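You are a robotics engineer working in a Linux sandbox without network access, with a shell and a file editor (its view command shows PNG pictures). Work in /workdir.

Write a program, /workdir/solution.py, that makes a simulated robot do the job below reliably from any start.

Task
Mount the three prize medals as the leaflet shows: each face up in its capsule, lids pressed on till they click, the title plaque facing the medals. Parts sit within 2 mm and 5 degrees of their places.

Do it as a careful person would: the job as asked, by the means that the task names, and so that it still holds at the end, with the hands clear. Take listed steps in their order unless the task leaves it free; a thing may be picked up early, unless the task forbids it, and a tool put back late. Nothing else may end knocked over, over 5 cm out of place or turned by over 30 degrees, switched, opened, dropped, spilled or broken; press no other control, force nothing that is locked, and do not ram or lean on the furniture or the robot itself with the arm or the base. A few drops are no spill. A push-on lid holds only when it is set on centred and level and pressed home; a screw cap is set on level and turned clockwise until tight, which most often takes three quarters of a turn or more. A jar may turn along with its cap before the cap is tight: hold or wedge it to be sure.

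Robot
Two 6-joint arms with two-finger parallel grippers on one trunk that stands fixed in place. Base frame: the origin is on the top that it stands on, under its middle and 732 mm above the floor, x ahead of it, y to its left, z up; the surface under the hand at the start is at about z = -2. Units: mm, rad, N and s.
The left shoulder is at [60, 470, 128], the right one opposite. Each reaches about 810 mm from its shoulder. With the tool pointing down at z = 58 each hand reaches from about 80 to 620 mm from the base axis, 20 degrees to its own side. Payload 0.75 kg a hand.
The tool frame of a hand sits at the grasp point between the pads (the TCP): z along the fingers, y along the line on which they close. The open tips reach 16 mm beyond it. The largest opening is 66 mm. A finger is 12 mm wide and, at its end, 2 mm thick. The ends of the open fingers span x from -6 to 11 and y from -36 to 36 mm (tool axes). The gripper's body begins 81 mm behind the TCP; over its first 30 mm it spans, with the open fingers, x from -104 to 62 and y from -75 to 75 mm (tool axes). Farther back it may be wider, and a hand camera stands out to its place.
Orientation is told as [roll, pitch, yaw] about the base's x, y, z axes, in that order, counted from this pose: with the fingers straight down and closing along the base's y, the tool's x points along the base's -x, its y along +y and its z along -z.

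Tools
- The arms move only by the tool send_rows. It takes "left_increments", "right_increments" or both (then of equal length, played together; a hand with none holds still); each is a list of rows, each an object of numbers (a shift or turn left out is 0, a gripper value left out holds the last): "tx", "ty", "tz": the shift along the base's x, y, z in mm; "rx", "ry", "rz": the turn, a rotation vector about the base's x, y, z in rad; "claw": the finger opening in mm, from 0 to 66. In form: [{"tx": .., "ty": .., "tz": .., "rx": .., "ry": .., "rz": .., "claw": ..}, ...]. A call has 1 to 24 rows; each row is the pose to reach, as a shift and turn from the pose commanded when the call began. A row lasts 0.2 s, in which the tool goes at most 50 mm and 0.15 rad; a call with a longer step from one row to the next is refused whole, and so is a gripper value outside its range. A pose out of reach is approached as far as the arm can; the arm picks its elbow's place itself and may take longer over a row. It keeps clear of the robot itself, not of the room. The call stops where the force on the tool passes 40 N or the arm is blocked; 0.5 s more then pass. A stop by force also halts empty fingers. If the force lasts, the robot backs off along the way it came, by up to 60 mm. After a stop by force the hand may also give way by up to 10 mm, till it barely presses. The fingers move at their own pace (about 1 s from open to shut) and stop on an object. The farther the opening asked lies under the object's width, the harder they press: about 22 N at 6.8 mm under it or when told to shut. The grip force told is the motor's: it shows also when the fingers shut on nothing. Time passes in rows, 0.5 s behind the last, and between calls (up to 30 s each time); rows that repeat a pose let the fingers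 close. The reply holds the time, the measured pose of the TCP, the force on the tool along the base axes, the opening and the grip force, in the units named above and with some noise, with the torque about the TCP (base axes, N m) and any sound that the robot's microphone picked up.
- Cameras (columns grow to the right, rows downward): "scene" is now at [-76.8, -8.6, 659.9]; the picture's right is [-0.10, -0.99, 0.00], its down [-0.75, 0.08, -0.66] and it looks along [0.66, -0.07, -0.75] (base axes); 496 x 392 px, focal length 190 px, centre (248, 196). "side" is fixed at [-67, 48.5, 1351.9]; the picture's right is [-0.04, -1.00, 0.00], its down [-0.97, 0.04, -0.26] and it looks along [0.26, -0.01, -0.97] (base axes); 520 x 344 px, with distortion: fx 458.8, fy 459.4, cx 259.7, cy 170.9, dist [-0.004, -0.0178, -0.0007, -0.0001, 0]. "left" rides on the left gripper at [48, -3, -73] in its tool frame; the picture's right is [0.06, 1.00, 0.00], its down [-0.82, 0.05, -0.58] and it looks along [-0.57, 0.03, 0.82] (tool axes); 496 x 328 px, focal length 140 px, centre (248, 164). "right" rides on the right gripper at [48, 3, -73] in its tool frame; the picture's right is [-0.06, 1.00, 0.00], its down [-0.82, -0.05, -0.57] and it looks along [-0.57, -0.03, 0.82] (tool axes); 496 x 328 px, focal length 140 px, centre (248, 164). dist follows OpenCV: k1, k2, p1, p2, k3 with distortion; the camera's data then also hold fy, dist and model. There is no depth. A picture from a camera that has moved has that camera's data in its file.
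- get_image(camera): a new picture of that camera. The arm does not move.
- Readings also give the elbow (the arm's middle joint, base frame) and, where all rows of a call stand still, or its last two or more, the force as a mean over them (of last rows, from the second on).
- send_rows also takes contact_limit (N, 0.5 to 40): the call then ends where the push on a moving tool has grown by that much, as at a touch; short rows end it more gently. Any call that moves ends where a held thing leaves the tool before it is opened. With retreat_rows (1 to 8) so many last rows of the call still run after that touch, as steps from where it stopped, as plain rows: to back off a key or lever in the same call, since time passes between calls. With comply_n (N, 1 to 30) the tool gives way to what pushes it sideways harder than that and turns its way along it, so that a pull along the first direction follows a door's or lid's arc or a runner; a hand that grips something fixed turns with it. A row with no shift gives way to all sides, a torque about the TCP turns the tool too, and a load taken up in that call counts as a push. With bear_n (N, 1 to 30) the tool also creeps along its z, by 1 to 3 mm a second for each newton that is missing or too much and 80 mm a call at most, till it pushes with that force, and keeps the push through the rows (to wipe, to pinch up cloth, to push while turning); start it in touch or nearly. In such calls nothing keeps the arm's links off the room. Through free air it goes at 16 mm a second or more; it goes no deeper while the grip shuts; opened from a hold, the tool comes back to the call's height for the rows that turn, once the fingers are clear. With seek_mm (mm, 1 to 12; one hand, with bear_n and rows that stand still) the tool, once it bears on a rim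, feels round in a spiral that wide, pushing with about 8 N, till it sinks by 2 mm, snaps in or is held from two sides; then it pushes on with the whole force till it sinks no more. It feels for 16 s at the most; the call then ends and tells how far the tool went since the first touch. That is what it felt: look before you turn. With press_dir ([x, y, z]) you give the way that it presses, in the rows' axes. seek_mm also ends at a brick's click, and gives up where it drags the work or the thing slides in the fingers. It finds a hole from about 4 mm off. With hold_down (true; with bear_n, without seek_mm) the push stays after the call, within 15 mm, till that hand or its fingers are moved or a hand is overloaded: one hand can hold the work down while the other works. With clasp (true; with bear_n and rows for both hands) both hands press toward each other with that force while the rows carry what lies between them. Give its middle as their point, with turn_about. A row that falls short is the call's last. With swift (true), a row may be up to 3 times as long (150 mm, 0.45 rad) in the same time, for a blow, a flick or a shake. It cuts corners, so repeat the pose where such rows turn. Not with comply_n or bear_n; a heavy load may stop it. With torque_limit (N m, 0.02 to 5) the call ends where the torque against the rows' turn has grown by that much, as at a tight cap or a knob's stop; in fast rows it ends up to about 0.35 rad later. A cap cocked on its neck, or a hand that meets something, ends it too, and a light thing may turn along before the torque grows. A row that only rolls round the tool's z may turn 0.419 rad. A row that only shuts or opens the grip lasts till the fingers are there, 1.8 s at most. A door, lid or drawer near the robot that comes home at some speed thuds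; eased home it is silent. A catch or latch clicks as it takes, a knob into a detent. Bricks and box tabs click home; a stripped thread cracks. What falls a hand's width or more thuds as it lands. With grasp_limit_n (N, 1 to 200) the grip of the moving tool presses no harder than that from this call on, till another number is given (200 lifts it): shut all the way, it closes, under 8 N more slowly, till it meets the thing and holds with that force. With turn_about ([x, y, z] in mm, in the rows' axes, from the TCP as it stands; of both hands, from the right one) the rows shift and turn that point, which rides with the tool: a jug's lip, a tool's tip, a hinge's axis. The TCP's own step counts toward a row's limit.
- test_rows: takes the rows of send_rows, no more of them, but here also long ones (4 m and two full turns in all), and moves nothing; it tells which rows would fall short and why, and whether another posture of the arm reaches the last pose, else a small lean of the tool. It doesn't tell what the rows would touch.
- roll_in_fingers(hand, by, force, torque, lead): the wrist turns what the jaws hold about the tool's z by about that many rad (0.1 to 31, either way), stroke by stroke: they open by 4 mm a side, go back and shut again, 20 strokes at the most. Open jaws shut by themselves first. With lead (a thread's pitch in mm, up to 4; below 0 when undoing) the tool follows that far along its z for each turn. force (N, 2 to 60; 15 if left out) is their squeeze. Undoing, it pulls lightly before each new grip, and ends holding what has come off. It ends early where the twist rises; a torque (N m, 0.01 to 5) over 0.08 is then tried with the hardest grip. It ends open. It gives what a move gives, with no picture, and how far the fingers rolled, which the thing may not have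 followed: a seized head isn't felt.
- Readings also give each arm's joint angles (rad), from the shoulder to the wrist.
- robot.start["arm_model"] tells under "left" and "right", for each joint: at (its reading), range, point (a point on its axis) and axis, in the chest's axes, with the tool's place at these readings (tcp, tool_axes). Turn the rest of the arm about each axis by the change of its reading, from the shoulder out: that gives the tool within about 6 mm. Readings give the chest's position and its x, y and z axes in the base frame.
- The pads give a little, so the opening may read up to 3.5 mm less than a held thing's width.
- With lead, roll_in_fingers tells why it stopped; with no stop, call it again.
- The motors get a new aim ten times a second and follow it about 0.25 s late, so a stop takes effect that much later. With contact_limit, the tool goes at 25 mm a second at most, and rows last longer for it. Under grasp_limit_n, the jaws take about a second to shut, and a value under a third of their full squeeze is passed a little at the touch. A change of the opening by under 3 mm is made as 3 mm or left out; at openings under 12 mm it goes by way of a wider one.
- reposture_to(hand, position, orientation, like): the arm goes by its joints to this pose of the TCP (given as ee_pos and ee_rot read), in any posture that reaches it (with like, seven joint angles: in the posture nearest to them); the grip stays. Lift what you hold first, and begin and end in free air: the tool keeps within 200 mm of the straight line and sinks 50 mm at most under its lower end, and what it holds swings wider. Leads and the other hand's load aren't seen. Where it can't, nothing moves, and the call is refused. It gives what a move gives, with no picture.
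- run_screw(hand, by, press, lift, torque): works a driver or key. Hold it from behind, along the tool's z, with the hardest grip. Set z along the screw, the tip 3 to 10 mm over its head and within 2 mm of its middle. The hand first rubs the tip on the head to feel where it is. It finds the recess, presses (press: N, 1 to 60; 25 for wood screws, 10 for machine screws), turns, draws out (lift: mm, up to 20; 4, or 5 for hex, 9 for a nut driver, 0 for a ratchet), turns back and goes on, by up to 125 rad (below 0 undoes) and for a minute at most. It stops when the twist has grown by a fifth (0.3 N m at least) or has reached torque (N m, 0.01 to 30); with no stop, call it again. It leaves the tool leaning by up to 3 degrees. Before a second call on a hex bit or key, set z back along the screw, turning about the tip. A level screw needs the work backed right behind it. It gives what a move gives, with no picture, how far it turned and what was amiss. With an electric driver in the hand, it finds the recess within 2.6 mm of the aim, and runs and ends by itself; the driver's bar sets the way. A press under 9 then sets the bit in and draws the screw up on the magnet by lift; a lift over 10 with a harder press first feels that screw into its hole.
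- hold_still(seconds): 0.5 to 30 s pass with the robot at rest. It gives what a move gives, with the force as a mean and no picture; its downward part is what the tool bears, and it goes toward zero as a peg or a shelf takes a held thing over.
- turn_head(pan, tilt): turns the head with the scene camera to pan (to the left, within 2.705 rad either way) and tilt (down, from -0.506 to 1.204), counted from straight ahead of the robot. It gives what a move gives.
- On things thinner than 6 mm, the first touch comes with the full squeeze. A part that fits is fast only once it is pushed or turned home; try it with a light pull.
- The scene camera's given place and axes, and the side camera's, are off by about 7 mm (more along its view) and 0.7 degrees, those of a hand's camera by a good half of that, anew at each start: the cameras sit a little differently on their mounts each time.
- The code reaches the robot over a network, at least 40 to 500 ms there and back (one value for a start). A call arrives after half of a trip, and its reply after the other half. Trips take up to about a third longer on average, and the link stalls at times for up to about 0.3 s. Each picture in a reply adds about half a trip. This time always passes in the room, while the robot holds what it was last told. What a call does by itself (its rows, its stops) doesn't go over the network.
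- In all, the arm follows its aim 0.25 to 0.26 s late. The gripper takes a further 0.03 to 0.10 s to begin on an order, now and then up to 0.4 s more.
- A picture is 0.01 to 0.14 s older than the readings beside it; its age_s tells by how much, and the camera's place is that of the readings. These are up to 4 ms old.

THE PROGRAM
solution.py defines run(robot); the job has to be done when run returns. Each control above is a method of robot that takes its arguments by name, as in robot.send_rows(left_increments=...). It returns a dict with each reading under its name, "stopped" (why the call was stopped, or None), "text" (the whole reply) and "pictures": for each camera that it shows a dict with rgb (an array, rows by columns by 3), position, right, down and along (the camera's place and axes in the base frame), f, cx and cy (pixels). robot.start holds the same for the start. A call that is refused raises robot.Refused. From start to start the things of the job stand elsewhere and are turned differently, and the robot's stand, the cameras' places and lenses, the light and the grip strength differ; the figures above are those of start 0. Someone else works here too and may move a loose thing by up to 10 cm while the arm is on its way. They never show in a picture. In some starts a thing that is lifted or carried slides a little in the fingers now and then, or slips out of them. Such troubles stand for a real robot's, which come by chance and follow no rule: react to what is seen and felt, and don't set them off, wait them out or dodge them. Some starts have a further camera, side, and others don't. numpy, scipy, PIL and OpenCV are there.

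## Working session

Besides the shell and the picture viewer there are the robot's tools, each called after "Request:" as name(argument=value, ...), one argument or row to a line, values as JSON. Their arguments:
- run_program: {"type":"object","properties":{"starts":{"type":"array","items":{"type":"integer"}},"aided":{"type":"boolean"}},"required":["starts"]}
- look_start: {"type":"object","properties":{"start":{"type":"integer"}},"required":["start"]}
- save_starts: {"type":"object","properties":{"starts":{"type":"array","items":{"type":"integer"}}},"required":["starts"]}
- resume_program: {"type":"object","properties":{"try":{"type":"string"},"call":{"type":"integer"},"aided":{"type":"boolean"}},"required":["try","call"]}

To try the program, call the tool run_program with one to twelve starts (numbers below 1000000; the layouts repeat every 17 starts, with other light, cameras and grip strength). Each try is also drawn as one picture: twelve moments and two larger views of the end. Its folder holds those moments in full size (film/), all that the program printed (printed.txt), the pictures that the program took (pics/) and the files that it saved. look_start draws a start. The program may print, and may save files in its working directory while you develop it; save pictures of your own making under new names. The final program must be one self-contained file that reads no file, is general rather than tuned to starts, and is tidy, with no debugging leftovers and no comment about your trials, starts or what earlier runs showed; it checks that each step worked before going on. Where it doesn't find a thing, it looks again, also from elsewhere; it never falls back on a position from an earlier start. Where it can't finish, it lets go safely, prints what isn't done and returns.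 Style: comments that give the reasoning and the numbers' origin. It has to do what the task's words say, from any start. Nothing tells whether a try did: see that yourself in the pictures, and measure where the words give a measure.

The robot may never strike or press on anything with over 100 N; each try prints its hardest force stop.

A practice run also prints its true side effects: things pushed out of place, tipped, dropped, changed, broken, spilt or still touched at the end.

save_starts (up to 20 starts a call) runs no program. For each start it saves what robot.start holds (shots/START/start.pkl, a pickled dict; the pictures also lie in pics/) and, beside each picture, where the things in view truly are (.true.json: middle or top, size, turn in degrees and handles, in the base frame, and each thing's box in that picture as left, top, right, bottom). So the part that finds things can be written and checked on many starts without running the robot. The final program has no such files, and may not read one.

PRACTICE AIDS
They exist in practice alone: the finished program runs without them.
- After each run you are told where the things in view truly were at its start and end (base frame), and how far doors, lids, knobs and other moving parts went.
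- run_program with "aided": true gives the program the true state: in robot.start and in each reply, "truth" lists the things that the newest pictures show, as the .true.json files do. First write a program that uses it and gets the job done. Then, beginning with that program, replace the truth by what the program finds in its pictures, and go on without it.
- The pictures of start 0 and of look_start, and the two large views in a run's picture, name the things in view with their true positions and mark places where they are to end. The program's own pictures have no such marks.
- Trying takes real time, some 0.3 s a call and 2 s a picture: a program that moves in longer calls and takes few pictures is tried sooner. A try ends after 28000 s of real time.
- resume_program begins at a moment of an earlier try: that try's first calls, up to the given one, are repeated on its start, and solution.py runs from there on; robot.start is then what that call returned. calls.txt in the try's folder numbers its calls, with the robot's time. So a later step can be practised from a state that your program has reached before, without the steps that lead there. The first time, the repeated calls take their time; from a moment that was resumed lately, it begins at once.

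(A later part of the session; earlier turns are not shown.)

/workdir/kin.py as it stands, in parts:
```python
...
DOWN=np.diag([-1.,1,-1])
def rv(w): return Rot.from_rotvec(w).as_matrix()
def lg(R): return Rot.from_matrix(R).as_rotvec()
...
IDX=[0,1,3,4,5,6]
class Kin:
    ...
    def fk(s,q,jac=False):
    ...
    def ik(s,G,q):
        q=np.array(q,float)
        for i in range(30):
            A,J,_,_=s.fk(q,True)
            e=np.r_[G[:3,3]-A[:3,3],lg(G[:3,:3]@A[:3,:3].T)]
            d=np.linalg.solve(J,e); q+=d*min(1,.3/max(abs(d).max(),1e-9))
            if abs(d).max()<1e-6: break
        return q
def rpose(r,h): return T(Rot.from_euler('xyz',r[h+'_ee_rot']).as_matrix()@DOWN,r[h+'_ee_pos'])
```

```bash
cd /workdir; python3 - <<'E'
import json,glob
for s in (0,17,34,1,18,35,1000,14):
    T={}
    for f in glob.glob(f'shots/{s}/pics/*.true.json'):
        for t in json.load(open(f))['things']: T[t['name']]=t
    print(s,s%17,[(n[:1]+n.split()[-1][0],*map(int,T[n]['centre']),T[n]['tilt']) for n in sorted(T) if any(k in n for k in('capsule','gold','plaque'))])
import pickle
from kin import *
np.set_printoptions(precision=1,suppress=True,linewidth=150)
s,L=pickle.load(open('runs/004_start1/log.pkl','rb'))
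for t,h,G,r in L:
    if h!='right':continue
    K=Kin(s,h); q=np.array(r[h+'_joint angles'])[IDX]; qc=K.ik(G,q); qm=K.ik(rpose(r,h),q)
    if t=='a': q0=qc
    if t: print(t,(qc-q0)*1e3,(qm-qc)*1e3,rpose(r,h)[:3,3]-G[:3,3],r[h+'_force'])
E
```

```text
0 0 [('gm', 374, -87, 23, 0), ('lc', 267, 190, 20, 0), ('ll', 161, -301, 10, 16), ('mc', 316, 295, 20, 0), ('ml', 169, -154, 13, 27), ('sc', 248, 296, 20, 0), ('tp', 428, 214, 28, 0)]
17 0 [('gm', 374, -87, 23, 0), ('lc', 267, 190, 20, 0), ('ll', 161, -301, 10, 16), ('mc', 316, 295, 20, 0), ('ml', 169, -154, 13, 27), ('sc', 248, 296, 20, 0), ('sl', 381, -193, 16, 0), ('tp', 428, 214, 28, 0)]
34 0 [('gm', 374, -87, 23, 0), ('lc', 267, 190, 20, 0), ('ll', 161, -301, 10, 16), ('mc', 316, 295, 20, 0), ('ml', 169, -154, 13, 27), ('sc', 248, 296, 20, 0), ('sl', 381, -193, 16, 0), ('tp', 428, 214, 28, 0)]
1 1 [('gm', 368, -158, 16, 0), ('lc', 331, 191, 13, 0), ('ll', 204, -383, 6, 22), ('mc', 253, 256, 9, 29), ('ml', 170, -241, 7, 29), ('sc', 173, 211, 6, 25), ('sl', 332, -234, 9, 0), ('tp', 401, 146, 21, 0)]
18 1 [('gm', 368, -158, 16, 0), ('lc', 331, 191, 13, 0), ('ll', 204, -383, 6, 22), ('mc', 253, 256, 9, 29), ('ml', 170, -241, 7, 29), ('sc', 173, 211, 6, 25), ('sl', 332, -234, 9, 0), ('tp', 401, 146, 21, 0)]
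35 1 [('gm', 368, -158, 16, 0), ('lc', 331, 191, 13, 0), ('ll', 204, -383, 6, 22), ('mc', 253, 256, 9, 29), ('ml', 170, -241, 7, 29), ('sc', 173, 211, 6, 25), ('sl', 332, -234, 9, 0), ('tp', 401, 146, 21, 0)]
1000 14 [('gm', 336, -159, 24, 0), ('lc', 263, 111, 21, 0), ('ll', 139, -255, 17, 0), ('mc', 389, 230, 21, 0), ('ml', 279, -318, 17, 0), ('sc', 174, 216, 14, 28), ('sl', 289, -238, 17, 0), ('tp', 394, 141, 28, 0)]
14 14 [('gm', 336, -159, 24, 0), ('lc', 263, 111, 21, 0), ('ll', 139, -255, 17, 0), ('mc', 389, 230, 21, 0), ('ml', 279, -318, 17, 0), ('sc', 174, 216, 14, 28), ('sl', 289, -238, 17, 0), ('tp', 394, 141, 28, 0)]
a [0. 0. 0. 0. 0. 0.] [  0.6 -11.4  27.5  -6.6  -6.8   9.5] [-1.5 -5.1 -2.5] [-4.6, -8.4, -1.7]
hold [ 0.  0. -0. -0.  0.  0.] [  1.1 -10.8  24.7  -5.3  -7.1   7.8] [-1.6 -4.2 -2. ] [-4.9, -10.1, -2.3]
hold [ 0.  0. -0. -0.  0.  0.] [  1.1 -10.8  24.7  -5.3  -7.1   7.8] [-1.6 -4.2 -2. ] [-5.9, -8.3, -1.9]
hold [ 0.  0. -0. -0.  0.  0.] [  1.1 -10.8  24.7  -5.3  -7.1   7.8] [-1.6 -4.2 -2. ] [-4.7, -8.6, -2.1]
tri [ 0. -0.  0.  0.  0.  0.] [  1.1 -10.8  24.7  -5.3  -7.1   7.8] [-1.6 -4.2 -2. ] [-4.5, -8.5, -1.7]
tri [ 5.   3.7  3.8 10.   7.5 10. ] [-4.6 -9.  17.5 -8.7 -9.3 -1.8] [ 2.5 -3.9 -0.8] [-2.7, -5.7, -0.2]
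tri [10.   7.5  7.5 20.  15.  20. ] [-4.5 -6.6 13.6 -8.  -6.2 -3.2] [ 2.5 -3.5 -0.8] [-2.2, -4.9, -0.2]
tri [15.  11.2 11.3 30.  22.5 30. ] [-4.3 -7.3  9.8 -8.7 -6.  -2.1] [ 3.  -2.7  0.6] [-0.6, -1.8, 0.8]
tri [20. 15. 15. 40. 30. 40.] [ -3.5  -9.7   9.5  -9.  -13.3  -2.5] [ 3.3 -1.1  1.8] [1.5, 2.3, 2.9]
tri [25.  18.8 18.7 50.  37.5 50. ] [ -2.3  -8.6   6.9 -11.   -9.5  -0.1] [ 3.1 -1.1  2. ] [1.2, 2.1, 2.2]
tri [30.  22.5 22.5 60.  45.  60. ] [-4.9 -8.8  6.  -8.7 -8.9 -4. ] [ 3.9 -1.4  2.3] [1.5, 1.6, 2.4]
tri [35.  26.2 26.3 70.  52.5 70. ] [ -2.7 -10.7   8.9 -11.  -14.1   0.3] [ 3.5 -0.8  2.3] [0.6, 1.4, 2.4]
tri [40. 30. 30. 80. 60. 80.] [ -4.7  -8.6   9.5  -8.3 -10.1  -2. ] [ 3.5 -1.8  1.2] [-1.0, -0.9, 1.5]
tri [35.  26.2 26.3 70.  52.5 70. ] [  2.3  -4.2  15.3  -3.9 -10.5   5.1] [-1.  -1.5 -2.4] [0.6, 0.2, 0.3]
tri [30.  22.5 22.5 60.  45.  60. ] [ 3.9 -0.3 18.3 -1.3 -4.8  7.4] [-3.1 -2.7 -5. ] [-3.9, -6.6, -1.4]
tri [25.  18.7 18.8 50.  37.5 50. ] [ 4.1  4.4 17.1 -4.9 -0.9  9. ] [-2.8 -3.4 -6.9] [-2.7, -6.1, -2.3]
tri [20. 15. 15. 40. 30. 40.] [ 3.9  8.3 20.5 -1.1 -3.7  7.4] [-3.6 -3.4 -9.8] [-2.0, -2.4, -1.9]
tri [15.  11.2 11.3 30.  22.5 30. ] [ 5.2 12.1 16.4 -4.8 -0.6  8.5] [ -3.3  -3.1 -10.6] [-2.3, -4.6, -3.4]
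tri [10.   7.5  7.5 20.  15.  20. ] [ 4.5 15.2 18.9 -2.2 -1.4  8.7] [ -3.7  -3.4 -12.9] [-1.9, -1.4, -3.1]
tri [ 5.   3.7  3.8 10.   7.5 10. ] [ 6.3 18.9 21.2 -3.7 -2.5  8. ] [ -4.4  -3.5 -15.5] [-0.5, -0.1, -3.5]
tri [ 0. -0.  0. -0. -0.  0.] [ 3.1 18.7 18.9 -2.5 -4.5  5.3] [ -2.8  -3.1 -14.8] [0.8, 2.9, -2.3]
tri [ -5.   -3.7  -3.8 -10.   -7.5 -10. ] [ 2.3 18.9 21.7  0.9 -6.3  3.7] [ -3.2  -3.2 -15.8] [-0.7, -0.1, -3.3]
tri [-10.   -7.5  -7.5 -20.  -15.  -20. ] [ 1.6 18.9 19.6 -1.3 -5.7  3.9] [ -2.2  -3.1 -15.3] [0.7, 2.6, -3.4]
tri [-15.  -11.3 -11.2 -30.  -22.5 -30. ] [ 4.2 18.3 22.3  0.6 -7.5  5.1] [ -3.8  -2.4 -15.9] [0.3, 1.9, -3.4]
tri [-20. -15. -15. -40. -30. -40.] [ 4.4 19.4 25.2 -3.2 -9.8  7. ] [ -3.4  -2.8 -17.4] [-0.1, -0.3, -3.2]
tri [-25.  -18.7 -18.8 -50.  -37.5 -50. ] [ 2.3 21.  21.6 -0.6 -3.9  3.2] [ -3.   -3.2 -17.3] [-1.0, -0.5, -3.8]
tri [-30.  -22.5 -22.5 -60.  -45.  -60. ] [ 4.9 20.9 22.1 -3.5 -6.1  5.6] [ -3.4  -2.4 -17.4] [0.5, 1.6, -3.4]
tri [-35.  -26.2 -26.3 -70.  -52.5 -70. ] [ 0.2 21.3 19.5  4.5 -1.4  4.2] [ -2.9  -3.1 -17.1] [0.3, 0.1, -2.9]
tri [-40. -30. -30. -80. -60. -80.] [ 2.6 21.  19.6 -0.7 -4.1  4.2] [ -2.8  -2.3 -16.9] [-0.8, 0.4, -3.5]
tri [-35.  -26.3 -26.2 -70.  -52.5 -70. ] [ -3.1  13.6  16.2  -7.  -14.1  -3.2] [  2.1  -2.2 -11.8] [1.7, 2.1, -1.1]
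tri [-30.  -22.5 -22.5 -60.  -45.  -60. ] [-5.8 11.4 10.1 -6.  -8.1 -2.9] [ 3.3 -2.6 -8.8] [0.8, 1.3, -0.2]
tri [-25.  -18.8 -18.7 -50.  -37.5 -50. ] [ -4.2   8.7   9.9  -5.8 -12.9  -5.4] [ 3.  -1.3 -7.3] [4.1, 5.6, 0.9]
tri [-20. -15. -15. -40. -30. -40.] [ -7.    4.2   7.   -4.4 -12.5  -4.5] [ 4.2 -1.4 -4.1] [2.0, 2.8, 0.8]
tri [-15.  -11.3 -11.2 -30.  -22.5 -30. ] [-4.2  0.6  2.7 -5.8 -6.9 -1.6] [ 3.2 -0.9 -1. ] [1.2, 2.0, 1.8]
tri [-10.   -7.5  -7.5 -20.  -15.  -20. ] [ -4.1  -4.5   8.5  -7.3 -12.2  -1.8] [ 3.3 -1.3 -0.2] [1.6, 2.9, 2.4]
tri [ -5.   -3.8  -3.8 -10.   -7.5 -10. ] [-3.3 -7.3 10.3 -8.6 -8.8 -0.5] [ 2.6 -2.2  0.6] [-0.2, -1.7, 0.8]
tri [ 0.  0. -0.  0.  0.  0.] [ -5.4  -9.2   8.7  -6.4 -14.3  -8.5] [ 3.9 -1.1  2. ] [0.7, 0.8, 2.2]
rnd [ 11.  -13.8 -27.5 -77.4  37.6  66. ] [ -4.9   6.6  28.   -2.6 -15.3  -8.9] [  1.   -4.4 -11.5] [-0.9, -3.9, -3.4]
rnd [  8.5  13.8   2.6  69.6  37.9 -79.6] [ -1.5  -9.2  10.3  -6.2 -12.    6.8] [ 1.8 -0.9  1.4] [-0.3, 1.6, 3.3]
rnd [ 28.6 -28.   13.8 -51.9  43.6   6.6] [ -6.6  14.2  10.9  -0.3 -14.4  -7.9] [  3.   -1.3 -10.2] [5.8, 9.4, 1.0]
rnd [-16.   -4.6 -28.3 -60.1  20.5  23.6] [ 0.8 -5.3 21.8 -5.1 -6.7 -3.3] [-1.3 -3.6 -3.8] [-4.8, -8.6, -1.5]
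rnd [ 9.2 -7.  29.8 76.9 22.3 24.1] [ -0.4  -4.9  14.6  -8.5 -14.9  -1.7] [ 1.4 -1.4 -2.1] [2.4, 4.3, 1.4]
rnd [ 15.1  -6.7 -21.9  35.4   3.  -30.4] [-5.2 -2.5 19.3 -3.9 -2.   7.1] [ 1.2 -5.2 -4.6] [-3.7, -7.9, -1.6]
rnd [ -1.1  23.4  26.  -22.8   8.6 -28.5] [  4.4 -10.1  10.2  -5.9  -9.1   3.6] [-1.1  0.   2. ] [1.5, 2.3, 2.4]
rnd [  7.5  -9.7  -6.5  62.4 -32.7  19.7] [-5.  15.5 29.5 -9.3 -9.6 -4.1] [  1.4  -6.7 -16.8] [0.5, -0.7, -4.8]
rnd [-33.3  20.   17.2 -41.7  45.2 -70.6] [  2.4 -12.8  14.5  -3.4 -14.4   8.3] [-0.7 -0.2  1.9] [0.8, 1.7, 2.1]
rnd [-13.1 -21.   -3.   47.4 -32.3 -71.7] [-4.1 19.6 21.9 -5.7 -6.9  4.4] [  0.9  -4.9 -16.5] [0.3, 0.8, -2.4]
rnd [ -7.6 -18.1 -24.6  12.9 -24.2  27.5] [ -5.7  15.6  31.4  -3.4 -13.6 -10.6] [  0.9  -5.7 -17.4] [-0.2, 0.7, -2.7]
rnd [-24.   26.5  -8.1 -63.1  15.5  68.3] [  3.4 -11.5  17.7  -5.3 -15.6  -4.9] [-1.1 -0.5  0.5] [-1.0, -0.5, 3.0]
rnd [ -4.8  27.3  -0.  -12.   14.4  79.2] [ -5.5  -9.4  12.9  -5.3 -11.1  -8.3] [ 2.9 -2.5  0.8] [0.7, 0.0, 1.8]
rnd [35.9 -2.4 15.5 -0.4  3.5 45.7] [ -3.3  12.6  17.1  -6.3 -17.3   7.7] [  2.2  -2.2 -11.2] [5.2, 9.6, 0.0]
rnd [ -6.8  14.1  12.7  69.1 -46.2  36.6] [-0.  -2.9 17.1 -8.2 -8.4  7.7] [ 0.3 -3.  -3.7] [-0.7, -1.0, 1.6]
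```

```bash
cd /workdir
cat > arm0.py <<'E'
PLAY=np.array([4,14,6,3.5,3.5,4.5])*1e-3
SAG=np.array([0,5,14,-5,-7,0])*1e-3
class Arm:
    def __init__(s,robot,h,log):
        s.robot=robot; s.h=h; s.K=Kin(robot.start,h); s.log=log
        s.read(robot.start); s.sag=SAG.copy(); s.play=PLAY.copy()
        s.qc=s.q-s.sag; s.claw=66
    def read(s,r):
        s.r=r; h=s.h
        q=np.array(r[h+'_joint angles'])[IDX]; A,J,_,_=s.K.fk(q,True); B=rpose(r,h)
        e=np.r_[B[:3,3]-A[:3,3],lg(B[:3,:3]@A[:3,:3].T)]
        w=np.array([10,10,10,500,500,500.])
        s.q=q+np.linalg.lstsq(np.vstack([J*w[:,None],np.eye(6)*1200]),np.r_[e*w,np.zeros(6)],rcond=None)[0]
        s.pose=s.K.fk(s.q)
    def send(s,qs,claw=None,**k):
        A=s.K.fk(s.qc); rows=[]
        for q in qs:
            G=s.K.fk(q); row=dict(zip(('tx','ty','tz','rx','ry','rz'),map(float,np.r_[G[:3,3]-A[:3,3],lg(G[:3,:3]@A[:3,:3].T)])))
            if claw is not None: row['claw']=claw
            rows.append(row)
        q0=s.q.copy()
        r=s.robot.send_rows(**{s.h+'_increments':rows},**k); s.read(r); s.qc=qs[-1]
        s.log.append(('move',s.h,dict(q0=q0,q=s.q.copy(),qc=s.qc.copy(),r=r)))
        if r['stopped'] or 'reach' in r['text']: print(r['text']); s.qc=s.q-s.sag
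        return r
    def move(s,G,step=35,claw=None,hold=1,learn=True):
        A=s.pose; d=G[:3,3]-A[:3,3]; w=lg(G[:3,:3]@A[:3,:3].T)
        n=min(int(max(np.linalg.norm(d)/step,np.linalg.norm(w)/(step*.003)))+1,20)
        q=s.q.copy(); qc=s.qc.copy(); last=q.copy(); side=np.zeros(6); qs=[]; q0=s.q.copy()
        for f in np.r_[np.arange(1,n+1)/n]:
            q=s.K.ik(T(rv(w*f)@A[:3,:3],A[:3,3]+d*f),q)
            go=abs(q-last)>np.array([.3,.3,.4,1.5,1.5,2])*1e-3
            side=np.where(go,np.sign(q-last),side); last=np.where(go,q,last)
            want=q-s.sag+side*s.play
            qc=np.where(go,want,qc); qs.append(qc)
        r=s.send(qs+[qc]*hold,claw)
        if learn:
            err=s.q-last
            s.sag+=np.where(side!=0,err,0)
        return r
    def servo(s,G,tol=.4,n=8):
        out=[]
        for i in range(n):
            s.move(G,step=35 if i==0 else 2)
            e=s.pose[:3,3]-G[:3,3]; a=lg(s.pose[:3,:3]@G[:3,:3].T); out.append(round(float(np.linalg.norm(e)),1))
            if np.linalg.norm(e)<tol and np.linalg.norm(a)<.008: break
        return out
    def pic(s,tag=''):
        r=s.robot.get_image(camera=s.h); p=r['pictures'][s.h]
        s.log.append(('pic',s.h,dict(tag=tag,p=p,q=s.q.copy(),r=s.r,truth=r.get('truth')))); return p
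E
cat kin.py arm0.py > solution.py; cat >> solution.py <<'E'
import pickle
def run(robot):
    LOG=[]
    rng=np.random.default_rng(0)
    A={h:Arm(robot,h,LOG) for h in('left','right')}
    for h,sg in (('right',-1),('left',1)): A[h].move(T(DOWN,[300,sg*400,200]))
    r=robot.get_image(camera='scene'); LOG.append(('scene',None,r))
    Tr={t['name']:t for t in r['truth']}
    c=np.array(Tr['medal stand']['centre'])
    for h,sg in (('right',-1),('left',1)):
        a=A[h]
        for i in range(18):
            while True:
                p=c+[rng.uniform(-20,60),rng.uniform(-70,70)+sg*30,rng.uniform(55,130)]
                if np.hypot(p[0]-60,p[1]-sg*470)<560: break
            G=T(rv([0,0,rng.uniform(-.9,.9)-sg*.3])@rv([rng.uniform(-.15,.15),rng.uniform(-.15,.25),0])@DOWN,p)
            print(h,a.servo(G,n=6 if i%2 else 1),(a.sag*1e3).round(0))
            a.pic('cal')
        G=a.pose.copy()
        for d in ([2,0,0],[0,0,-2],[0,2,0],[0,0,2],[-2,0,0],[0,-2,0]):
            G[:3,3]+=np.array(d)*2; print(a.servo(G,n=3)); a.pic('loc')
        a.move(T(DOWN,[300,sg*400,200]))
    pickle.dump((robot.start,LOG),open('log.pkl','wb'))
E
```

```text
(no output)
```

Request:
run_program(
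  starts=[0,3],
  aided=true,
)

```text
start 0: the program crashed; ended at 5 s after 3 calls; force stops 0; side effects: none; picture: runs/006_start0/film.png
truly, at the start (base frame, mm): small capsule cup middle [248.0, 296.0, 20.0], turned -15.0 degrees; bronze prize medal middle [383.0, 2.0, 23.0], turned -96.0 degrees; large capsule cup middle [267.0, 190.0, 20.0], turned -96.0 degrees; gold prize medal middle [374.0, -87.0, 23.0], turned -96.0 degrees; medium capsule cup middle [316.0, 295.0, 20.0], turned -161.0 degrees; silver prize medal middle [393.0, 97.0, 23.0], turned -96.0 degrees; title plaque middle [428.0, 214.0, 28.0], turned -96.0 degrees; large capsule lid middle [161.0, -301.0, 10.0], turned -45.0 degrees; medium capsule lid middle [169.0, -154.0, 13.0], turned -169.0 degrees; medal stand middle [274.0, 13.0, 25.0], turned -96.0 degrees; medal board middle [319.0, 9.0, 10.0], turned -96.0 degrees; library seal press lever middle [342.0, 585.0, 130.0], turned to -0.0 degrees (shut 0.0, open 26.0); library seal press seal die middle [369.0, 582.0, 56.0], slid to -0.0 (shut 0.0, open 16.0); sleeve heat sealer bar middle [627.0, 324.0, 94.0], turned to -0.0 degrees (shut 0.0, open 24.0); medal leaflet middle [584.0, -15.0, 130.0], turned -100.0 degrees; library seal press middle [369.0, 582.0, 48.0], turned -96.0 degrees
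truly, at the end (base frame, mm): small capsule cup middle [248.0, 296.0, 20.0], turned -15.0 degrees; bronze prize medal middle [383.0, 2.0, 23.0], turned -96.0 degrees; large capsule cup middle [267.0, 190.0, 20.0], turned -96.0 degrees; gold prize medal middle [374.0, -87.0, 23.0], turned -96.0 degrees; medium capsule cup middle [316.0, 295.0, 20.0], turned -161.0 degrees; silver prize medal middle [393.0, 97.0, 23.0], turned -96.0 degrees; title plaque middle [428.0, 214.0, 28.0], turned -96.0 degrees; small capsule lid middle [381.0, -193.0, 16.0], turned 84.0 degrees; large capsule lid middle [161.0, -301.0, 10.0], turned -45.0 degrees; medium capsule lid middle [169.0, -154.0, 13.0], turned -169.0 degrees; library seal press lever middle [342.0, 585.0, 130.0], turned to -0.0 degrees (shut 0.0, open 26.0); numbering press knob middle [244.0, -562.0, 73.0], turned to -0.0 degrees (shut 0.0, open 18.0); library seal press seal die middle [369.0, 582.0, 56.0], slid to -0.0 (shut 0.0, open 16.0); postage printer print key middle [531.0, -380.0, 128.0], slid to -0.0 (shut 0.0, open 3.0); numbering press middle [248.0, -562.0, 41.0], turned -96.0 degrees; library seal press middle [369.0, 582.0, 48.0], turned -96.0 degrees
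truly, parts that move: library seal press lever turns from 0 (shut) to 26 (open) degrees: -0 at the start, -0 to -0 on the way, -0 at the end; library seal press seal die slides from 0 (shut) to 16 (open) mm: -0 at the start, -0 to -0 on the way, -0 at the end; sleeve heat sealer bar turns from 0 (shut) to 24 (open) degrees: -0 at the start, -0 to -0 on the way, -0 at the end; numbering press knob turns from 0 (shut) to 18 (open) degrees: -0 at the start, -0 to -0 on the way, -0 at the end; postage printer print key slides from 0 (shut) to 3 (open) mm: -0 at the start, -0 to -0 on the way, -0 at the end
Traceback (most recent call last):
  File "solution.py", line 91, in run
    c=np.array(Tr['medal stand']['centre'])
               ~~^^^^^^^^^^^^^^^
KeyError: 'medal stand'

start 3: the program crashed; ended at 5 s after 3 calls; force stops 0; side effects: none; picture: runs/006_start3/film.png
truly, at the start (base frame, mm): small capsule cup middle [418.0, 278.0, 9.0], turned 48.0 degrees; bronze prize medal middle [366.0, 32.0, 18.0], turned -85.0 degrees; large capsule cup middle [298.0, 247.0, 15.0], turned 95.0 degrees; gold prize medal middle [373.0, -58.0, 18.0], turned -85.0 degrees; medium capsule cup middle [326.0, 335.0, 15.0], turned -46.0 degrees; silver prize medal middle [358.0, 127.0, 18.0], turned -85.0 degrees; title plaque middle [371.0, 248.0, 23.0], turned -85.0 degrees; small capsule lid middle [411.0, -169.0, 11.0], turned -179.0 degrees; large capsule lid middle [215.0, -286.0, 8.0], turned 76.0 degrees; medium capsule lid middle [311.0, -292.0, 8.0], turned 14.0 degrees; medal stand middle [256.0, 23.0, 20.0], turned -85.0 degrees; medal board middle [301.0, 27.0, 5.0], turned -85.0 degrees; medal leaflet middle [573.0, 33.0, 125.0],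 turned -82.0 degrees; sleeve heat sealer bar middle [547.0, 393.0, 89.0], turned to -0.0 degrees (shut 0.0, open 24.0); library seal press lever middle [219.0, 597.0, 125.0], turned to -0.0 degrees (shut 0.0, open 26.0); sleeve heat sealer middle [536.0, 392.0, 31.0], turned -85.0 degrees
truly, at the end (base frame, mm): small capsule cup middle [418.0, 278.0, 9.0], turned 48.0 degrees; bronze prize medal middle [366.0, 32.0, 18.0], turned -85.0 degrees; large capsule cup middle [298.0, 247.0, 15.0], turned 95.0 degrees; gold prize medal middle [373.0, -58.0, 18.0], turned -85.0 degrees; medium capsule cup middle [326.0, 335.0, 15.0], turned -46.0 degrees; silver prize medal middle [358.0, 127.0, 18.0], turned -85.0 degrees; title plaque middle [371.0, 248.0, 23.0], turned -85.0 degrees; small capsule lid middle [411.0, -169.0, 11.0], turned -179.0 degrees; large capsule lid middle [215.0, -286.0, 8.0], turned 76.0 degrees; medium capsule lid middle [311.0, -292.0, 8.0], turned 14.0 degrees; numbering press knob middle [332.0, -548.0, 68.0], turned to -0.0 degrees (shut 0.0, open 18.0); library seal press lever middle [219.0, 597.0, 125.0], turned to -0.0 degrees (shut 0.0, open 26.0); library seal press seal die middle [246.0, 599.0, 51.0], slid to -0.0 (shut 0.0, open 16.0); numbering press middle [336.0, -547.0, 36.0], turned -85.0 degrees; sleeve heat sealer bar middle [547.0, 393.0, 89.0], turned to -0.0 degrees (shut 0.0, open 24.0); library seal press middle [246.0, 599.0, 43.0], turned -85.0 degrees
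truly, parts that move: sleeve heat sealer bar turns from 0 (shut) to 24 (open) degrees: -0 at the start, -0 to -0 on the way, -0 at the end; library seal press lever turns from 0 (shut) to 26 (open) degrees: -0 at the start, -0 to -0 on the way, -0 at the end; numbering press knob turns from 0 (shut) to 18 (open) degrees: -0 at the start, -0 to -0 on the way, -0 at the end; postage printer print key slides from 0 (shut) to 3 (open) mm: -0 at the start, -0 to -0 on the way, -0 at the end; library seal press seal die slides from 0 (shut) to 16 (open) mm: -0 at the start, -0 to -0 on the way, -0 at the end
Traceback (most recent call last):
  File "solution.py", line 91, in run
    c=np.array(Tr['medal stand']['centre'])
               ~~^^^^^^^^^^^^^^^
KeyError: 'medal stand'
```

```bash
cd /workdir; sed -i "s/for t in r\['truth'\]}/for t in robot.start['truth']}/" solution.py
```

```text
(no output)
```

Request:
run_program(
  starts=[0,3],
  aided=true,
)

```text
start 0: the program ran to its end; ended at 280 s after 213 calls; force stops 0; side effects: none; picture: runs/007_start0/film.png
truly, at the start (base frame, mm): small capsule cup middle [248.0, 296.0, 20.0], turned -15.0 degrees; bronze prize medal middle [383.0, 2.0, 23.0], turned -96.0 degrees; large capsule cup middle [267.0, 190.0, 20.0], turned -96.0 degrees; gold prize medal middle [374.0, -87.0, 23.0], turned -96.0 degrees; medium capsule cup middle [316.0, 295.0, 20.0], turned -161.0 degrees; silver prize medal middle [393.0, 97.0, 23.0], turned -96.0 degrees; title plaque middle [428.0, 214.0, 28.0], turned -96.0 degrees; large capsule lid middle [161.0, -301.0, 10.0], turned -45.0 degrees; medium capsule lid middle [169.0, -154.0, 13.0], turned -169.0 degrees; medal stand middle [274.0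, 13.0, 25.0], turned -96.0 degrees; medal board middle [319.0, 9.0, 10.0], turned -96.0 degrees; library seal press lever middle [342.0, 585.0, 130.0], turned to -0.0 degrees (shut 0.0, open 26.0); library seal press seal die middle [369.0, 582.0, 56.0], slid to -0.0 (shut 0.0, open 16.0); sleeve heat sealer bar middle [627.0, 324.0, 94.0], turned to -0.0 degrees (shut 0.0, open 24.0); medal leaflet middle [584.0, -15.0, 130.0], turned -100.0 degrees; library seal press middle [369.0, 582.0, 48.0], turned -96.0 degrees
truly, at the end (base frame, mm): small capsule cup middle [248.0, 296.0, 20.0], turned -15.0 degrees; bronze prize medal middle [383.0, 2.0, 23.0], turned -96.0 degrees; large capsule cup middle [267.0, 190.0, 20.0], turned -96.0 degrees; gold prize medal middle [374.0, -87.0, 23.0], turned -96.0 degrees; medium capsule cup middle [316.0, 295.0, 20.0], turned -161.0 degrees; silver prize medal middle [393.0, 97.0, 23.0], turned -96.0 degrees; title plaque middle [428.0, 214.0, 28.0], turned -96.0 degrees; small capsule lid middle [381.0, -193.0, 16.0], turned 84.0 degrees; large capsule lid middle [161.0, -301.0, 10.0], turned -45.0 degrees; medium capsule lid middle [169.0, -154.0, 13.0], turned -169.0 degrees; library seal press lever middle [342.0, 585.0, 130.0], turned to -0.0 degrees (shut 0.0, open 26.0); numbering press knob middle [244.0, -562.0, 73.0], turned to -0.0 degrees (shut 0.0, open 18.0); library seal press seal die middle [369.0, 582.0, 56.0], slid to -0.0 (shut 0.0, open 16.0); postage printer print key middle [531.0, -380.0, 128.0], slid to -0.0 (shut 0.0, open 3.0); numbering press middle [248.0, -562.0, 41.0], turned -96.0 degrees; library seal press middle [369.0, 582.0, 48.0], turned -96.0 degrees
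truly, parts that move: library seal press lever turns from 0 (shut) to 26 (open) degrees: -0 at the start, -0 to -0 on the way, -0 at the end; library seal press seal die slides from 0 (shut) to 16 (open) mm: -0 at the start, -0 to -0 on the way, -0 at the end; sleeve heat sealer bar turns from 0 (shut) to 24 (open) degrees: -0 at the start, -0 to -0 on the way, -0 at the end; numbering press knob turns from 0 (shut) to 18 (open) degrees: -0 at the start, -0 to -0 on the way, -0 at the end; postage printer print key slides from 0 (shut) to 3 (open) mm: -0 at the start, -0 to -0 on the way, -0 at the end
right [14.3] [  5.   8.  18. -11.  -8.   8.]
right [3.2, 0.8, 1.9, 1.3, 0.5, 2.6] [ -8.  11.  15.  14. -12.  -6.]
right [4.3] [ 3.  1. 18. -4. -5.  5.]
right [4.2, 2.1, 1.5, 1.3, 1.5, 1.3] [-0.  5. 16. -8. -3.  4.]
right [3.9] [-7. 15. 12.  6.  1. -0.]
right [2.6, 1.0, 2.4, 0.4] [ -3.  10.  16.   6. -10.  -9.]
right [2.6] [  0.   5.  31.  -8. -10.  -1.]
right [4.6, 1.4, 3.2, 3.7, 2.6, 2.6] [-3. 11. 10. 11.  1. -8.]
right [2.0] [  2.  10.  19. -10.  -6.   0.]
right [5.1, 1.9, 2.2, 2.3, 1.0, 2.0] [ -6.   5.   7.  11.  -0. -12.]
right [5.9] [ -0.   3.  27.   0. -10.  -4.]
right [3.6, 2.1, 2.4, 2.6, 1.8, 2.1] [  4.  14.  11. -14.  -3.   7.]
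right [1.1] [-6. 14. 13.  6. -2. -2.]
right [2.7, 0.9, 2.5, 3.7, 2.7, 0.7] [-1.  8. 20.  0. -8. -3.]
right [4.3] [ -6.   9.   7.  13.   4. -10.]
right [6.5, 1.3, 2.0, 1.1, 1.2, 1.9] [ -4.   8.  27.   5. -13.  -1.]
right [4.2] [ 3. 12.  8. -7. -4.  8.]
right [3.8, 1.2, 3.0, 2.2, 2.1, 1.2] [ -2.   8.  25.   7. -17.  -3.]
[2.9, 1.1, 1.0]
[4.0, 5.0, 2.1]
[1.8, 0.7, 0.5]
[0.7, 1.5, 2.0]
[1.3, 0.8, 2.0]
[2.2, 2.6, 2.4]
left [11.3] [  3.  13.  25.  -5. -14.   5.]
left [1.9, 3.0, 1.5, 3.4, 1.0, 2.9] [ 3. 18. 13. -4. -5.  5.]
left [2.7] [ 5. 13. 14. -9.  2.  8.]
left [2.1, 4.9, 3.6, 2.6, 2.8, 2.9] [  2.  15.   8. -13.   1.   7.]
left [1.0] [ 1. 13. 13. -6. -7.  8.]
left [4.2, 0.9, 4.5, 1.3, 2.7, 1.7] [ -0.  13.  21.  -2. -11.  -1.]
left [1.4] [  3.  20.   8. -11.  -4.   5.]
left [1.2, 1.7, 0.9, 1.9, 1.0, 1.4] [  2.  14.  23.  -5. -14.   1.]
left [2.4] [  2.  15.  24. -10.  -5.   2.]
left [3.2, 3.3, 2.4, 1.2, 1.9, 1.7] [ 2. 25.  9. -9.  5. -2.]
left [2.5] [ -3.  15.  18.  -8. -10.   3.]
left [3.4, 1.7, 0.6, 1.6, 1.8, 1.3] [  2.  15.  17.  -7. -10.   1.]
left [3.6] [ 2. 18. 22. -9. -8. -2.]
left [1.3, 4.9, 0.9, 3.9, 1.1, 2.0] [  2.  17.  29. -10.  -7.   0.]
left [6.4] [  2.  13.  17.  -8. -13.   8.]
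left [1.8, 1.8, 1.0, 2.0, 4.1, 1.8] [  1.   8.  26.  -8. -10.   3.]
left [4.5] [ 5. 16. 24. -7. -6.  1.]
left [4.8, 2.8, 1.3, 1.6, 2.8, 2.7] [ 1. 16. 21. -3. -8. -3.]
[0.7, 0.9, 1.6]
[2.0, 3.0, 1.6]
[2.7, 2.5, 1.5]
[2.2, 1.7, 2.2]
[1.5, 1.6, 1.9]
[3.3, 4.2, 4.9]

start 3: the program ran to its end; ended at 252 s after 214 calls; force stops 0; side effects: none; picture: runs/007_start3/film.png
truly, at the start (base frame, mm): small capsule cup middle [418.0, 278.0, 9.0], turned 48.0 degrees; bronze prize medal middle [366.0, 32.0, 18.0], turned -85.0 degrees; large capsule cup middle [298.0, 247.0, 15.0], turned 95.0 degrees; gold prize medal middle [373.0, -58.0, 18.0], turned -85.0 degrees; medium capsule cup middle [326.0, 335.0, 15.0], turned -46.0 degrees; silver prize medal middle [358.0, 127.0, 18.0], turned -85.0 degrees; title plaque middle [371.0, 248.0, 23.0], turned -85.0 degrees; small capsule lid middle [411.0, -169.0, 11.0], turned -179.0 degrees; large capsule lid middle [215.0, -286.0, 8.0], turned 76.0 degrees; medium capsule lid middle [311.0, -292.0, 8.0], turned 14.0 degrees; medal stand middle [256.0, 23.0, 20.0], turned -85.0 degrees; medal board middle [301.0, 27.0, 5.0], turned -85.0 degrees; medal leaflet middle [573.0, 33.0, 125.0], turned -82.0 degrees; sleeve heat sealer bar middle [547.0, 393.0, 89.0], turned to -0.0 degrees (shut 0.0, open 24.0); library seal press lever middle [219.0, 597.0, 125.0], turned to -0.0 degrees (shut 0.0, open 26.0); sleeve heat sealer middle [536.0, 392.0, 31.0], turned -85.0 degrees
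truly, at the end (base frame, mm): small capsule cup middle [418.0, 278.0, 9.0], turned 48.0 degrees; bronze prize medal middle [366.0, 32.0, 18.0], turned -85.0 degrees; large capsule cup middle [298.0, 247.0, 15.0], turned 95.0 degrees; gold prize medal middle [373.0, -58.0, 18.0], turned -85.0 degrees; medium capsule cup middle [326.0, 335.0, 15.0], turned -46.0 degrees; silver prize medal middle [358.0, 127.0, 18.0], turned -85.0 degrees; title plaque middle [371.0, 248.0, 23.0], turned -85.0 degrees; small capsule lid middle [411.0, -169.0, 11.0], turned -179.0 degrees; large capsule lid middle [215.0, -286.0, 8.0], turned 76.0 degrees; medium capsule lid middle [311.0, -292.0, 8.0], turned 14.0 degrees; numbering press knob middle [332.0, -548.0, 68.0], turned to -0.0 degrees (shut 0.0, open 18.0); library seal press lever middle [219.0, 597.0, 125.0], turned to -0.0 degrees (shut 0.0, open 26.0); library seal press seal die middle [246.0, 599.0, 51.0], slid to -0.0 (shut 0.0, open 16.0); numbering press middle [336.0, -547.0, 36.0], turned -85.0 degrees; sleeve heat sealer bar middle [547.0, 393.0, 89.0], turned to -0.0 degrees (shut 0.0, open 24.0); library seal press middle [246.0, 599.0, 43.0], turned -85.0 degrees
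truly, parts that move: sleeve heat sealer bar turns from 0 (shut) to 24 (open) degrees: -0 at the start, -0 to -0 on the way, -0 at the end; library seal press lever turns from 0 (shut) to 26 (open) degrees: -0 at the start, -0 to -0 on the way, -0 at the end; numbering press knob turns from 0 (shut) to 18 (open) degrees: -0 at the start, -0 to -0 on the way, -0 at the end; postage printer print key slides from 0 (shut) to 3 (open) mm: -0 at the start, -0 to -0 on the way, -0 at the end; library seal press seal die slides from 0 (shut) to 16 (open) mm: -0 at the start, -0 to -0 on the way, -0 at the end
right [15.1] [  8.  13.   5. -13.  -3.  13.]
right [6.2, 3.2, 3.5, 1.2, 1.4, 1.6] [-6. 11. 13.  9. -1. -4.]
right [4.7] [-0.  5.  7. -8. -5. -2.]
right [4.2, 2.0, 3.4, 2.1, 4.3, 2.7] [  2.   5.  13. -13.  -3.   8.]
right [2.4] [-9. 10. 12. 12.  5.  0.]
right [2.3, 2.8, 2.3, 1.5, 2.8, 1.2] [-2.  4. 22.  3. -8. -2.]
right [1.2] [-1.  6. 23.  3. -9. -3.]
right [4.0, 1.7, 2.3, 2.7, 1.9, 1.0] [  1.   2.  14. -12.  -2.  12.]
right [6.6] [  3. -13.  61.  -7. -30.   6.]
right [7.5, 2.3, 1.1, 1.6, 1.4, 0.9] [  0.   2.  26.  -3. -10.   1.]
right [3.9] [-0.  3. 15. -5. -6. -1.]
right [4.1, 2.1, 3.3, 4.5, 2.8, 1.8] [-0.  5. 25. -6. -7. -1.]
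right [1.1] [-7. 17.  1. 12. 10.  1.]
right [1.1, 2.1, 3.8, 4.0, 2.2, 3.0] [-2.  8. 17. -2. -9.  1.]
right [4.2] [-7.  9.  3. 14.  9. -2.]
right [4.3, 1.6, 4.4, 1.8, 1.4, 1.5] [-4.  5. 17.  9. -5. -8.]
right [1.7] [  4.   5.  14. -17.  -1.   8.]
right [3.5, 1.9, 1.2, 4.1, 3.8, 2.1] [ -3.  -0.  35.   0. -16.  -1.]
[0.9, 2.1, 5.2]
[10.0, 6.7, 3.9]
[3.9, 2.2, 1.1]
[6.1, 5.8, 2.1]
[1.5, 2.2, 1.3]
[1.0, 1.5, 1.3]
left [6.9] [-3. 15. 15. -2. -6.  3.]
left [3.6, 2.9, 1.3, 2.0, 1.7, 3.0] [ 5. 19. 13. -3. -5.  7.]
left [2.4] [ 4. 17.  9. -3.  2. 11.]
left [2.0, 3.2, 3.0, 4.5, 4.0, 3.4] [  1.  20.  15. -12.  -7.   7.]
left [2.3] [ -1.   8.  23.  -8. -18.  12.]
left [4.3, 5.0, 1.2, 2.2, 2.0, 1.4] [ -6.   9.  24.   3. -16.  -2.]
left [2.2] [  2.  17.  14. -11.  -8.   7.]
left [2.3, 1.2, 0.9, 1.5, 0.5, 1.2] [  2.  15.  21.  -6. -13.  -3.]
left [2.3] [ -1.  18.  17. -11.  -5.   0.]
left [1.5, 1.2, 1.8, 1.4, 1.9, 0.9] [ 4. 16. 24. -7. -8.  1.]
left [6.6] [ -2.  10.  14. -10.  -2.   5.]
left [4.8, 1.9, 2.0, 2.5, 3.4, 3.1] [  2.  17.  18.  -3. -14.   1.]
left [4.6] [-2. 15. 25. -7. -4. -1.]
left [1.4, 1.9, 2.6, 2.5, 1.6, 2.0] [ 3. 20. 19. -7. -3.  7.]
left [6.1] [-0.  9. 16. -8. -9. -1.]
left [1.3, 3.7, 3.3, 1.8, 1.9, 3.1] [  0.  19.  15.  -1. -11.   1.]
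left [3.3] [ 4. 21. 19. -9. -6.  3.]
left [4.3, 1.0, 0.8, 1.9, 2.8, 2.2] [ -3.  18.  17.  -1. -10.  -5.]
[0.7, 0.6, 0.8]
[1.6, 1.9, 2.2]
[1.1, 0.1]
[1.5, 2.7, 2.2]
[2.6, 3.1, 0.4]
[2.5, 2.7, 1.8]
```

```bash
cd /workdir; python3 - <<'E'
import pickle
from kin import *
import matplotlib
E
python3 - <<'E'
import pickle
from kin import *
np.set_printoptions(precision=1,suppress=True,linewidth=170,formatter={'float':lambda x:f'{x:6.1f}'})
s,L=pickle.load(open('runs/007_start0/log.pkl','rb'))
pq=None;n=0
for t,h,d in L:
    if t=='move' and h=='right':
        n+=1
        if pq is not None and (20<n<37 or 62<n<76): print('dqc',(d['qc']-pq)*1e3,'dq',(d['q']-d['q0'])*1e3,'e',(d['q']-d['qc'])*1e3)
        pq=d['qc']
E
```

```text
dqc [  96.3  264.3 -673.8   -3.4  408.5  743.6] dq [  91.7  258.6 -659.1  -17.6  400.6  749.1] e [  -3.9   -9.4   37.1   -4.6  -13.8   -5.9]
dqc [ -66.5 -240.3  530.9  -49.9 -186.8 -1023.4] dq [ -62.2 -202.3  495.4  -36.7 -175.0 -1021.2] e [   0.4   28.6    1.7    8.7   -2.1   -3.7]
dqc [  11.7  -10.0   23.4  -13.3   -4.7   15.8] dq [   0.6  -17.0   32.5   -6.5   -9.4    9.2] e [ -10.7   21.6   10.7   15.4   -6.8  -10.4]
dqc [   3.1   35.0  -21.0   -6.7   11.7  -11.4] dq [   1.6    8.4   -5.7   -9.0   13.8   -4.1] e [ -12.2   -5.0   26.1   13.1   -4.7   -3.1]
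dqc [   1.6  -29.4   -3.4    8.5  -16.1    0.0] dq [   3.3   -4.2   -8.1    5.0  -15.2    0.1] e [ -10.6   20.2   21.4    9.6   -3.9   -3.0]
dqc [  -9.7   30.8   16.7   -8.8   13.2    0.0] dq [   0.1    5.1    8.7   -9.1    8.7   -0.1] e [  -0.7   -5.5   13.4    9.3   -8.4   -3.1]
dqc [  -1.8  -30.3  -16.0   13.4   -9.6    0.0] dq [   0.1   -0.0  -13.0   11.2    3.1   -1.8] e [   1.2   24.8   16.3    7.0    4.3   -4.8]
dqc [ 144.8    3.8  -48.6  -44.6 -165.7 1327.5] dq [ 142.0  -25.3  -39.8  -57.8 -172.3 1328.0] e [  -1.6   -4.3   25.1   -6.3   -2.4   -4.3]
dqc [-120.9 -273.7  486.2    3.6 -195.1 -1098.9] dq [-119.2 -249.1  463.4   20.6 -192.4 -1092.2] e [   0.2   20.3    2.2   10.7    0.4    2.4]
dqc [  14.2   31.4   10.9  -17.0   -2.1   11.2] dq [   3.4    6.1   11.2  -16.6   -1.7   -3.9] e [ -10.6   -5.0    2.5   11.1    0.9  -12.7]
dqc [   2.8  -30.8    0.0    0.0    0.0    6.1] dq [   1.5   -9.3    3.2   -2.1   -3.5    5.9] e [ -12.0   16.5    5.7    8.9   -2.6  -12.9]
dqc [   1.3   34.5  -12.3    6.6    5.9    0.0] dq [   1.8    8.1    0.9    3.7    0.1    3.0] e [ -11.5   -9.9   18.9    6.0   -8.4  -10.0]
dqc [  -8.5  -29.5   -4.4   -8.9    2.3   -8.8] dq [   0.2   -1.2   -7.1   -3.8   10.6   -6.9] e [  -2.8   18.4   16.2   11.2   -0.1   -8.1]
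dqc [  -0.7   -0.4   14.7    8.8  -15.3   13.2] dq [   0.3   -0.3   -0.1    4.9  -11.8    4.9] e [  -1.9   18.5    1.4    7.3    3.3  -16.5]
dqc [ -61.7  239.6 -259.8  138.9  280.3  284.3] dq [ -56.0  210.1 -228.0  128.3  263.1  292.3] e [   3.9  -11.0   33.2   -3.3  -13.9   -8.5]
dqc [  47.4  223.6 -470.4  214.5   81.4  889.6] dq [  41.4  230.7 -474.7  201.7   88.0  899.8] e [  -2.1   -3.9   28.9  -16.2   -7.3    1.7]
dqc [  -6.5   38.1  -30.9    0.0   15.4   -5.9] dq [  -7.0    4.1  -10.5    1.6   15.4   -7.1] e [   1.8  -12.3   39.4    4.9  -14.4   -0.1]
dqc [   8.5    5.9   -8.4   -8.0  -13.0    0.0] dq [  -0.1    6.8  -10.7   -5.0   -8.2   -0.2] e [  -6.8  -11.4   37.1    7.9   -9.5   -0.4]
dqc [   0.6  -28.9   14.3    9.2    9.1    0.0] dq [  -0.1    0.4   -0.9    0.1    2.0   -0.0] e [  -7.5   17.9   21.8   -1.3  -16.6   -0.4]
dqc [   0.7   -0.6   15.3    2.0  -19.6    0.0] dq [  -0.1    0.3    1.8   10.0   -8.6   -1.1] e [  -8.2   18.7    8.3    6.6   -5.6   -1.5]
dqc [   0.5   -0.9   13.5  -15.0   -2.7    0.0] dq [   0.7   -2.6   32.6  -13.7  -15.5   -2.0] e [  -8.1   17.0   27.3    8.0  -18.4   -3.5]
dqc [   0.0   29.7  -31.0   12.7   18.4    8.1] dq [  -0.6    6.3  -24.2    5.4   26.1    2.9] e [  -8.6   -6.4   34.2    0.7  -10.7   -8.6]
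dqc [   3.0   18.6  -38.6    0.0    5.6    5.2] dq [   0.1   14.5  -31.4    1.2    0.6    2.2] e [ -11.6  -10.5   41.4    1.9  -15.7  -11.6]
dqc [   3.5    4.1   -7.2    0.0    5.0    3.0] dq [   4.1    2.0   -4.5    0.5   -0.0    3.8] e [ -11.0  -12.6   44.1    2.4  -20.8  -10.8]
dqc [  -8.6    2.1   -2.7    0.0    5.1    0.0] dq [  -0.3    4.7   -6.9    0.0    6.7    5.4] e [  -2.7  -10.0   39.9    2.5  -19.2   -5.4]
dqc [   0.0  -30.8   -8.8    0.0   11.5   -8.7] dq [  -0.5   -2.9   -8.9    3.6   12.6   -5.2] e [  -3.2   17.8   39.9    6.1  -18.2   -2.0]
dqc [   0.0    0.0    0.0   -5.7    0.0    0.0] dq [   0.1   -0.6   -2.8    0.0    1.5   -0.1] e [  -3.1   17.2   37.1   11.7  -16.7   -2.0]
dqc [   0.0   28.2   12.1   -4.0   -8.0    0.0] dq [   0.2    1.0    2.1  -10.9   -9.4    0.1] e [  -2.9  -10.0   27.1    4.9  -18.0   -1.9]
dqc [  14.2  -38.9   21.1   15.0   -3.2   14.9] dq [   7.2   -9.9   17.0   11.1   -1.1    8.1] e [  -9.8   19.1   23.0    1.0  -16.0   -8.8]Traceback (most recent call last):
  File "<stdin>", line 3, in <module>
ModuleNotFoundError: No module named 'matplotlib'
```

```bash
cd /workdir; cat kin.py arm0.py > solution.py; cat >> solution.py <<'E'
import pickle
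def run(robot):
    LOG=[]
    rng=np.random.default_rng(0)
    a=Arm(robot,'right',LOG); b=Arm(robot,'left',LOG); b.move(T(DOWN,[300,400,200]))
    def sync(G):
        q=a.K.ik(G,a.q)
        r=robot.reposture_to(hand='right',position=list(map(float,G[:3,3])),orientation=list(map(float,Rot.from_matrix(G[:3,:3]@DOWN).as_euler('xyz'))),like=list(map(float,np.insert(q,2,0))))
        a.read(r); a.qc=q; print(r['text'][-300:],r['clock'],(a.q-a.qc)*1e3)
    def tag(t): LOG[-1][2]['tag']=t
    def ramp(q,n,hold=1): a.send([a.qc+(q-a.qc)*(i+1)/n for i in range(n)]+[q]*hold)
    sync(T(rv([0,0,.8])@DOWN,[290,-30,120]))
    q0=a.qc.copy()
    for i in range(30): ramp(q0+np.array([1,1.5,1.5,1,1,1])*1e-3*(i+1),1); tag('up')
    q1=a.qc.copy()
    for i in range(8): ramp(q1-np.array([1,1.5,1.5,1,1,1])*1e-3*(i+1)*8,10); tag('slow')
    for amp in (1.5,1.0):
      for k in (1,2):
        for i in range(6):
            ramp(q0+rng.uniform(-1,1,6)*.03,3,0)
            n=22//k
            qs=[q0+np.array([5,16,10,5,6,6])*1e-3*amp*(-1)**j*(1-j/n*.8) for j in range(n) for _ in range(k)]
            a.send(qs+[q0,q0]); tag(f'd{amp}_{k}')
    pickle.dump((robot.start,LOG),open('log.pkl','wb'))
E
```

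```text
(no output)
```

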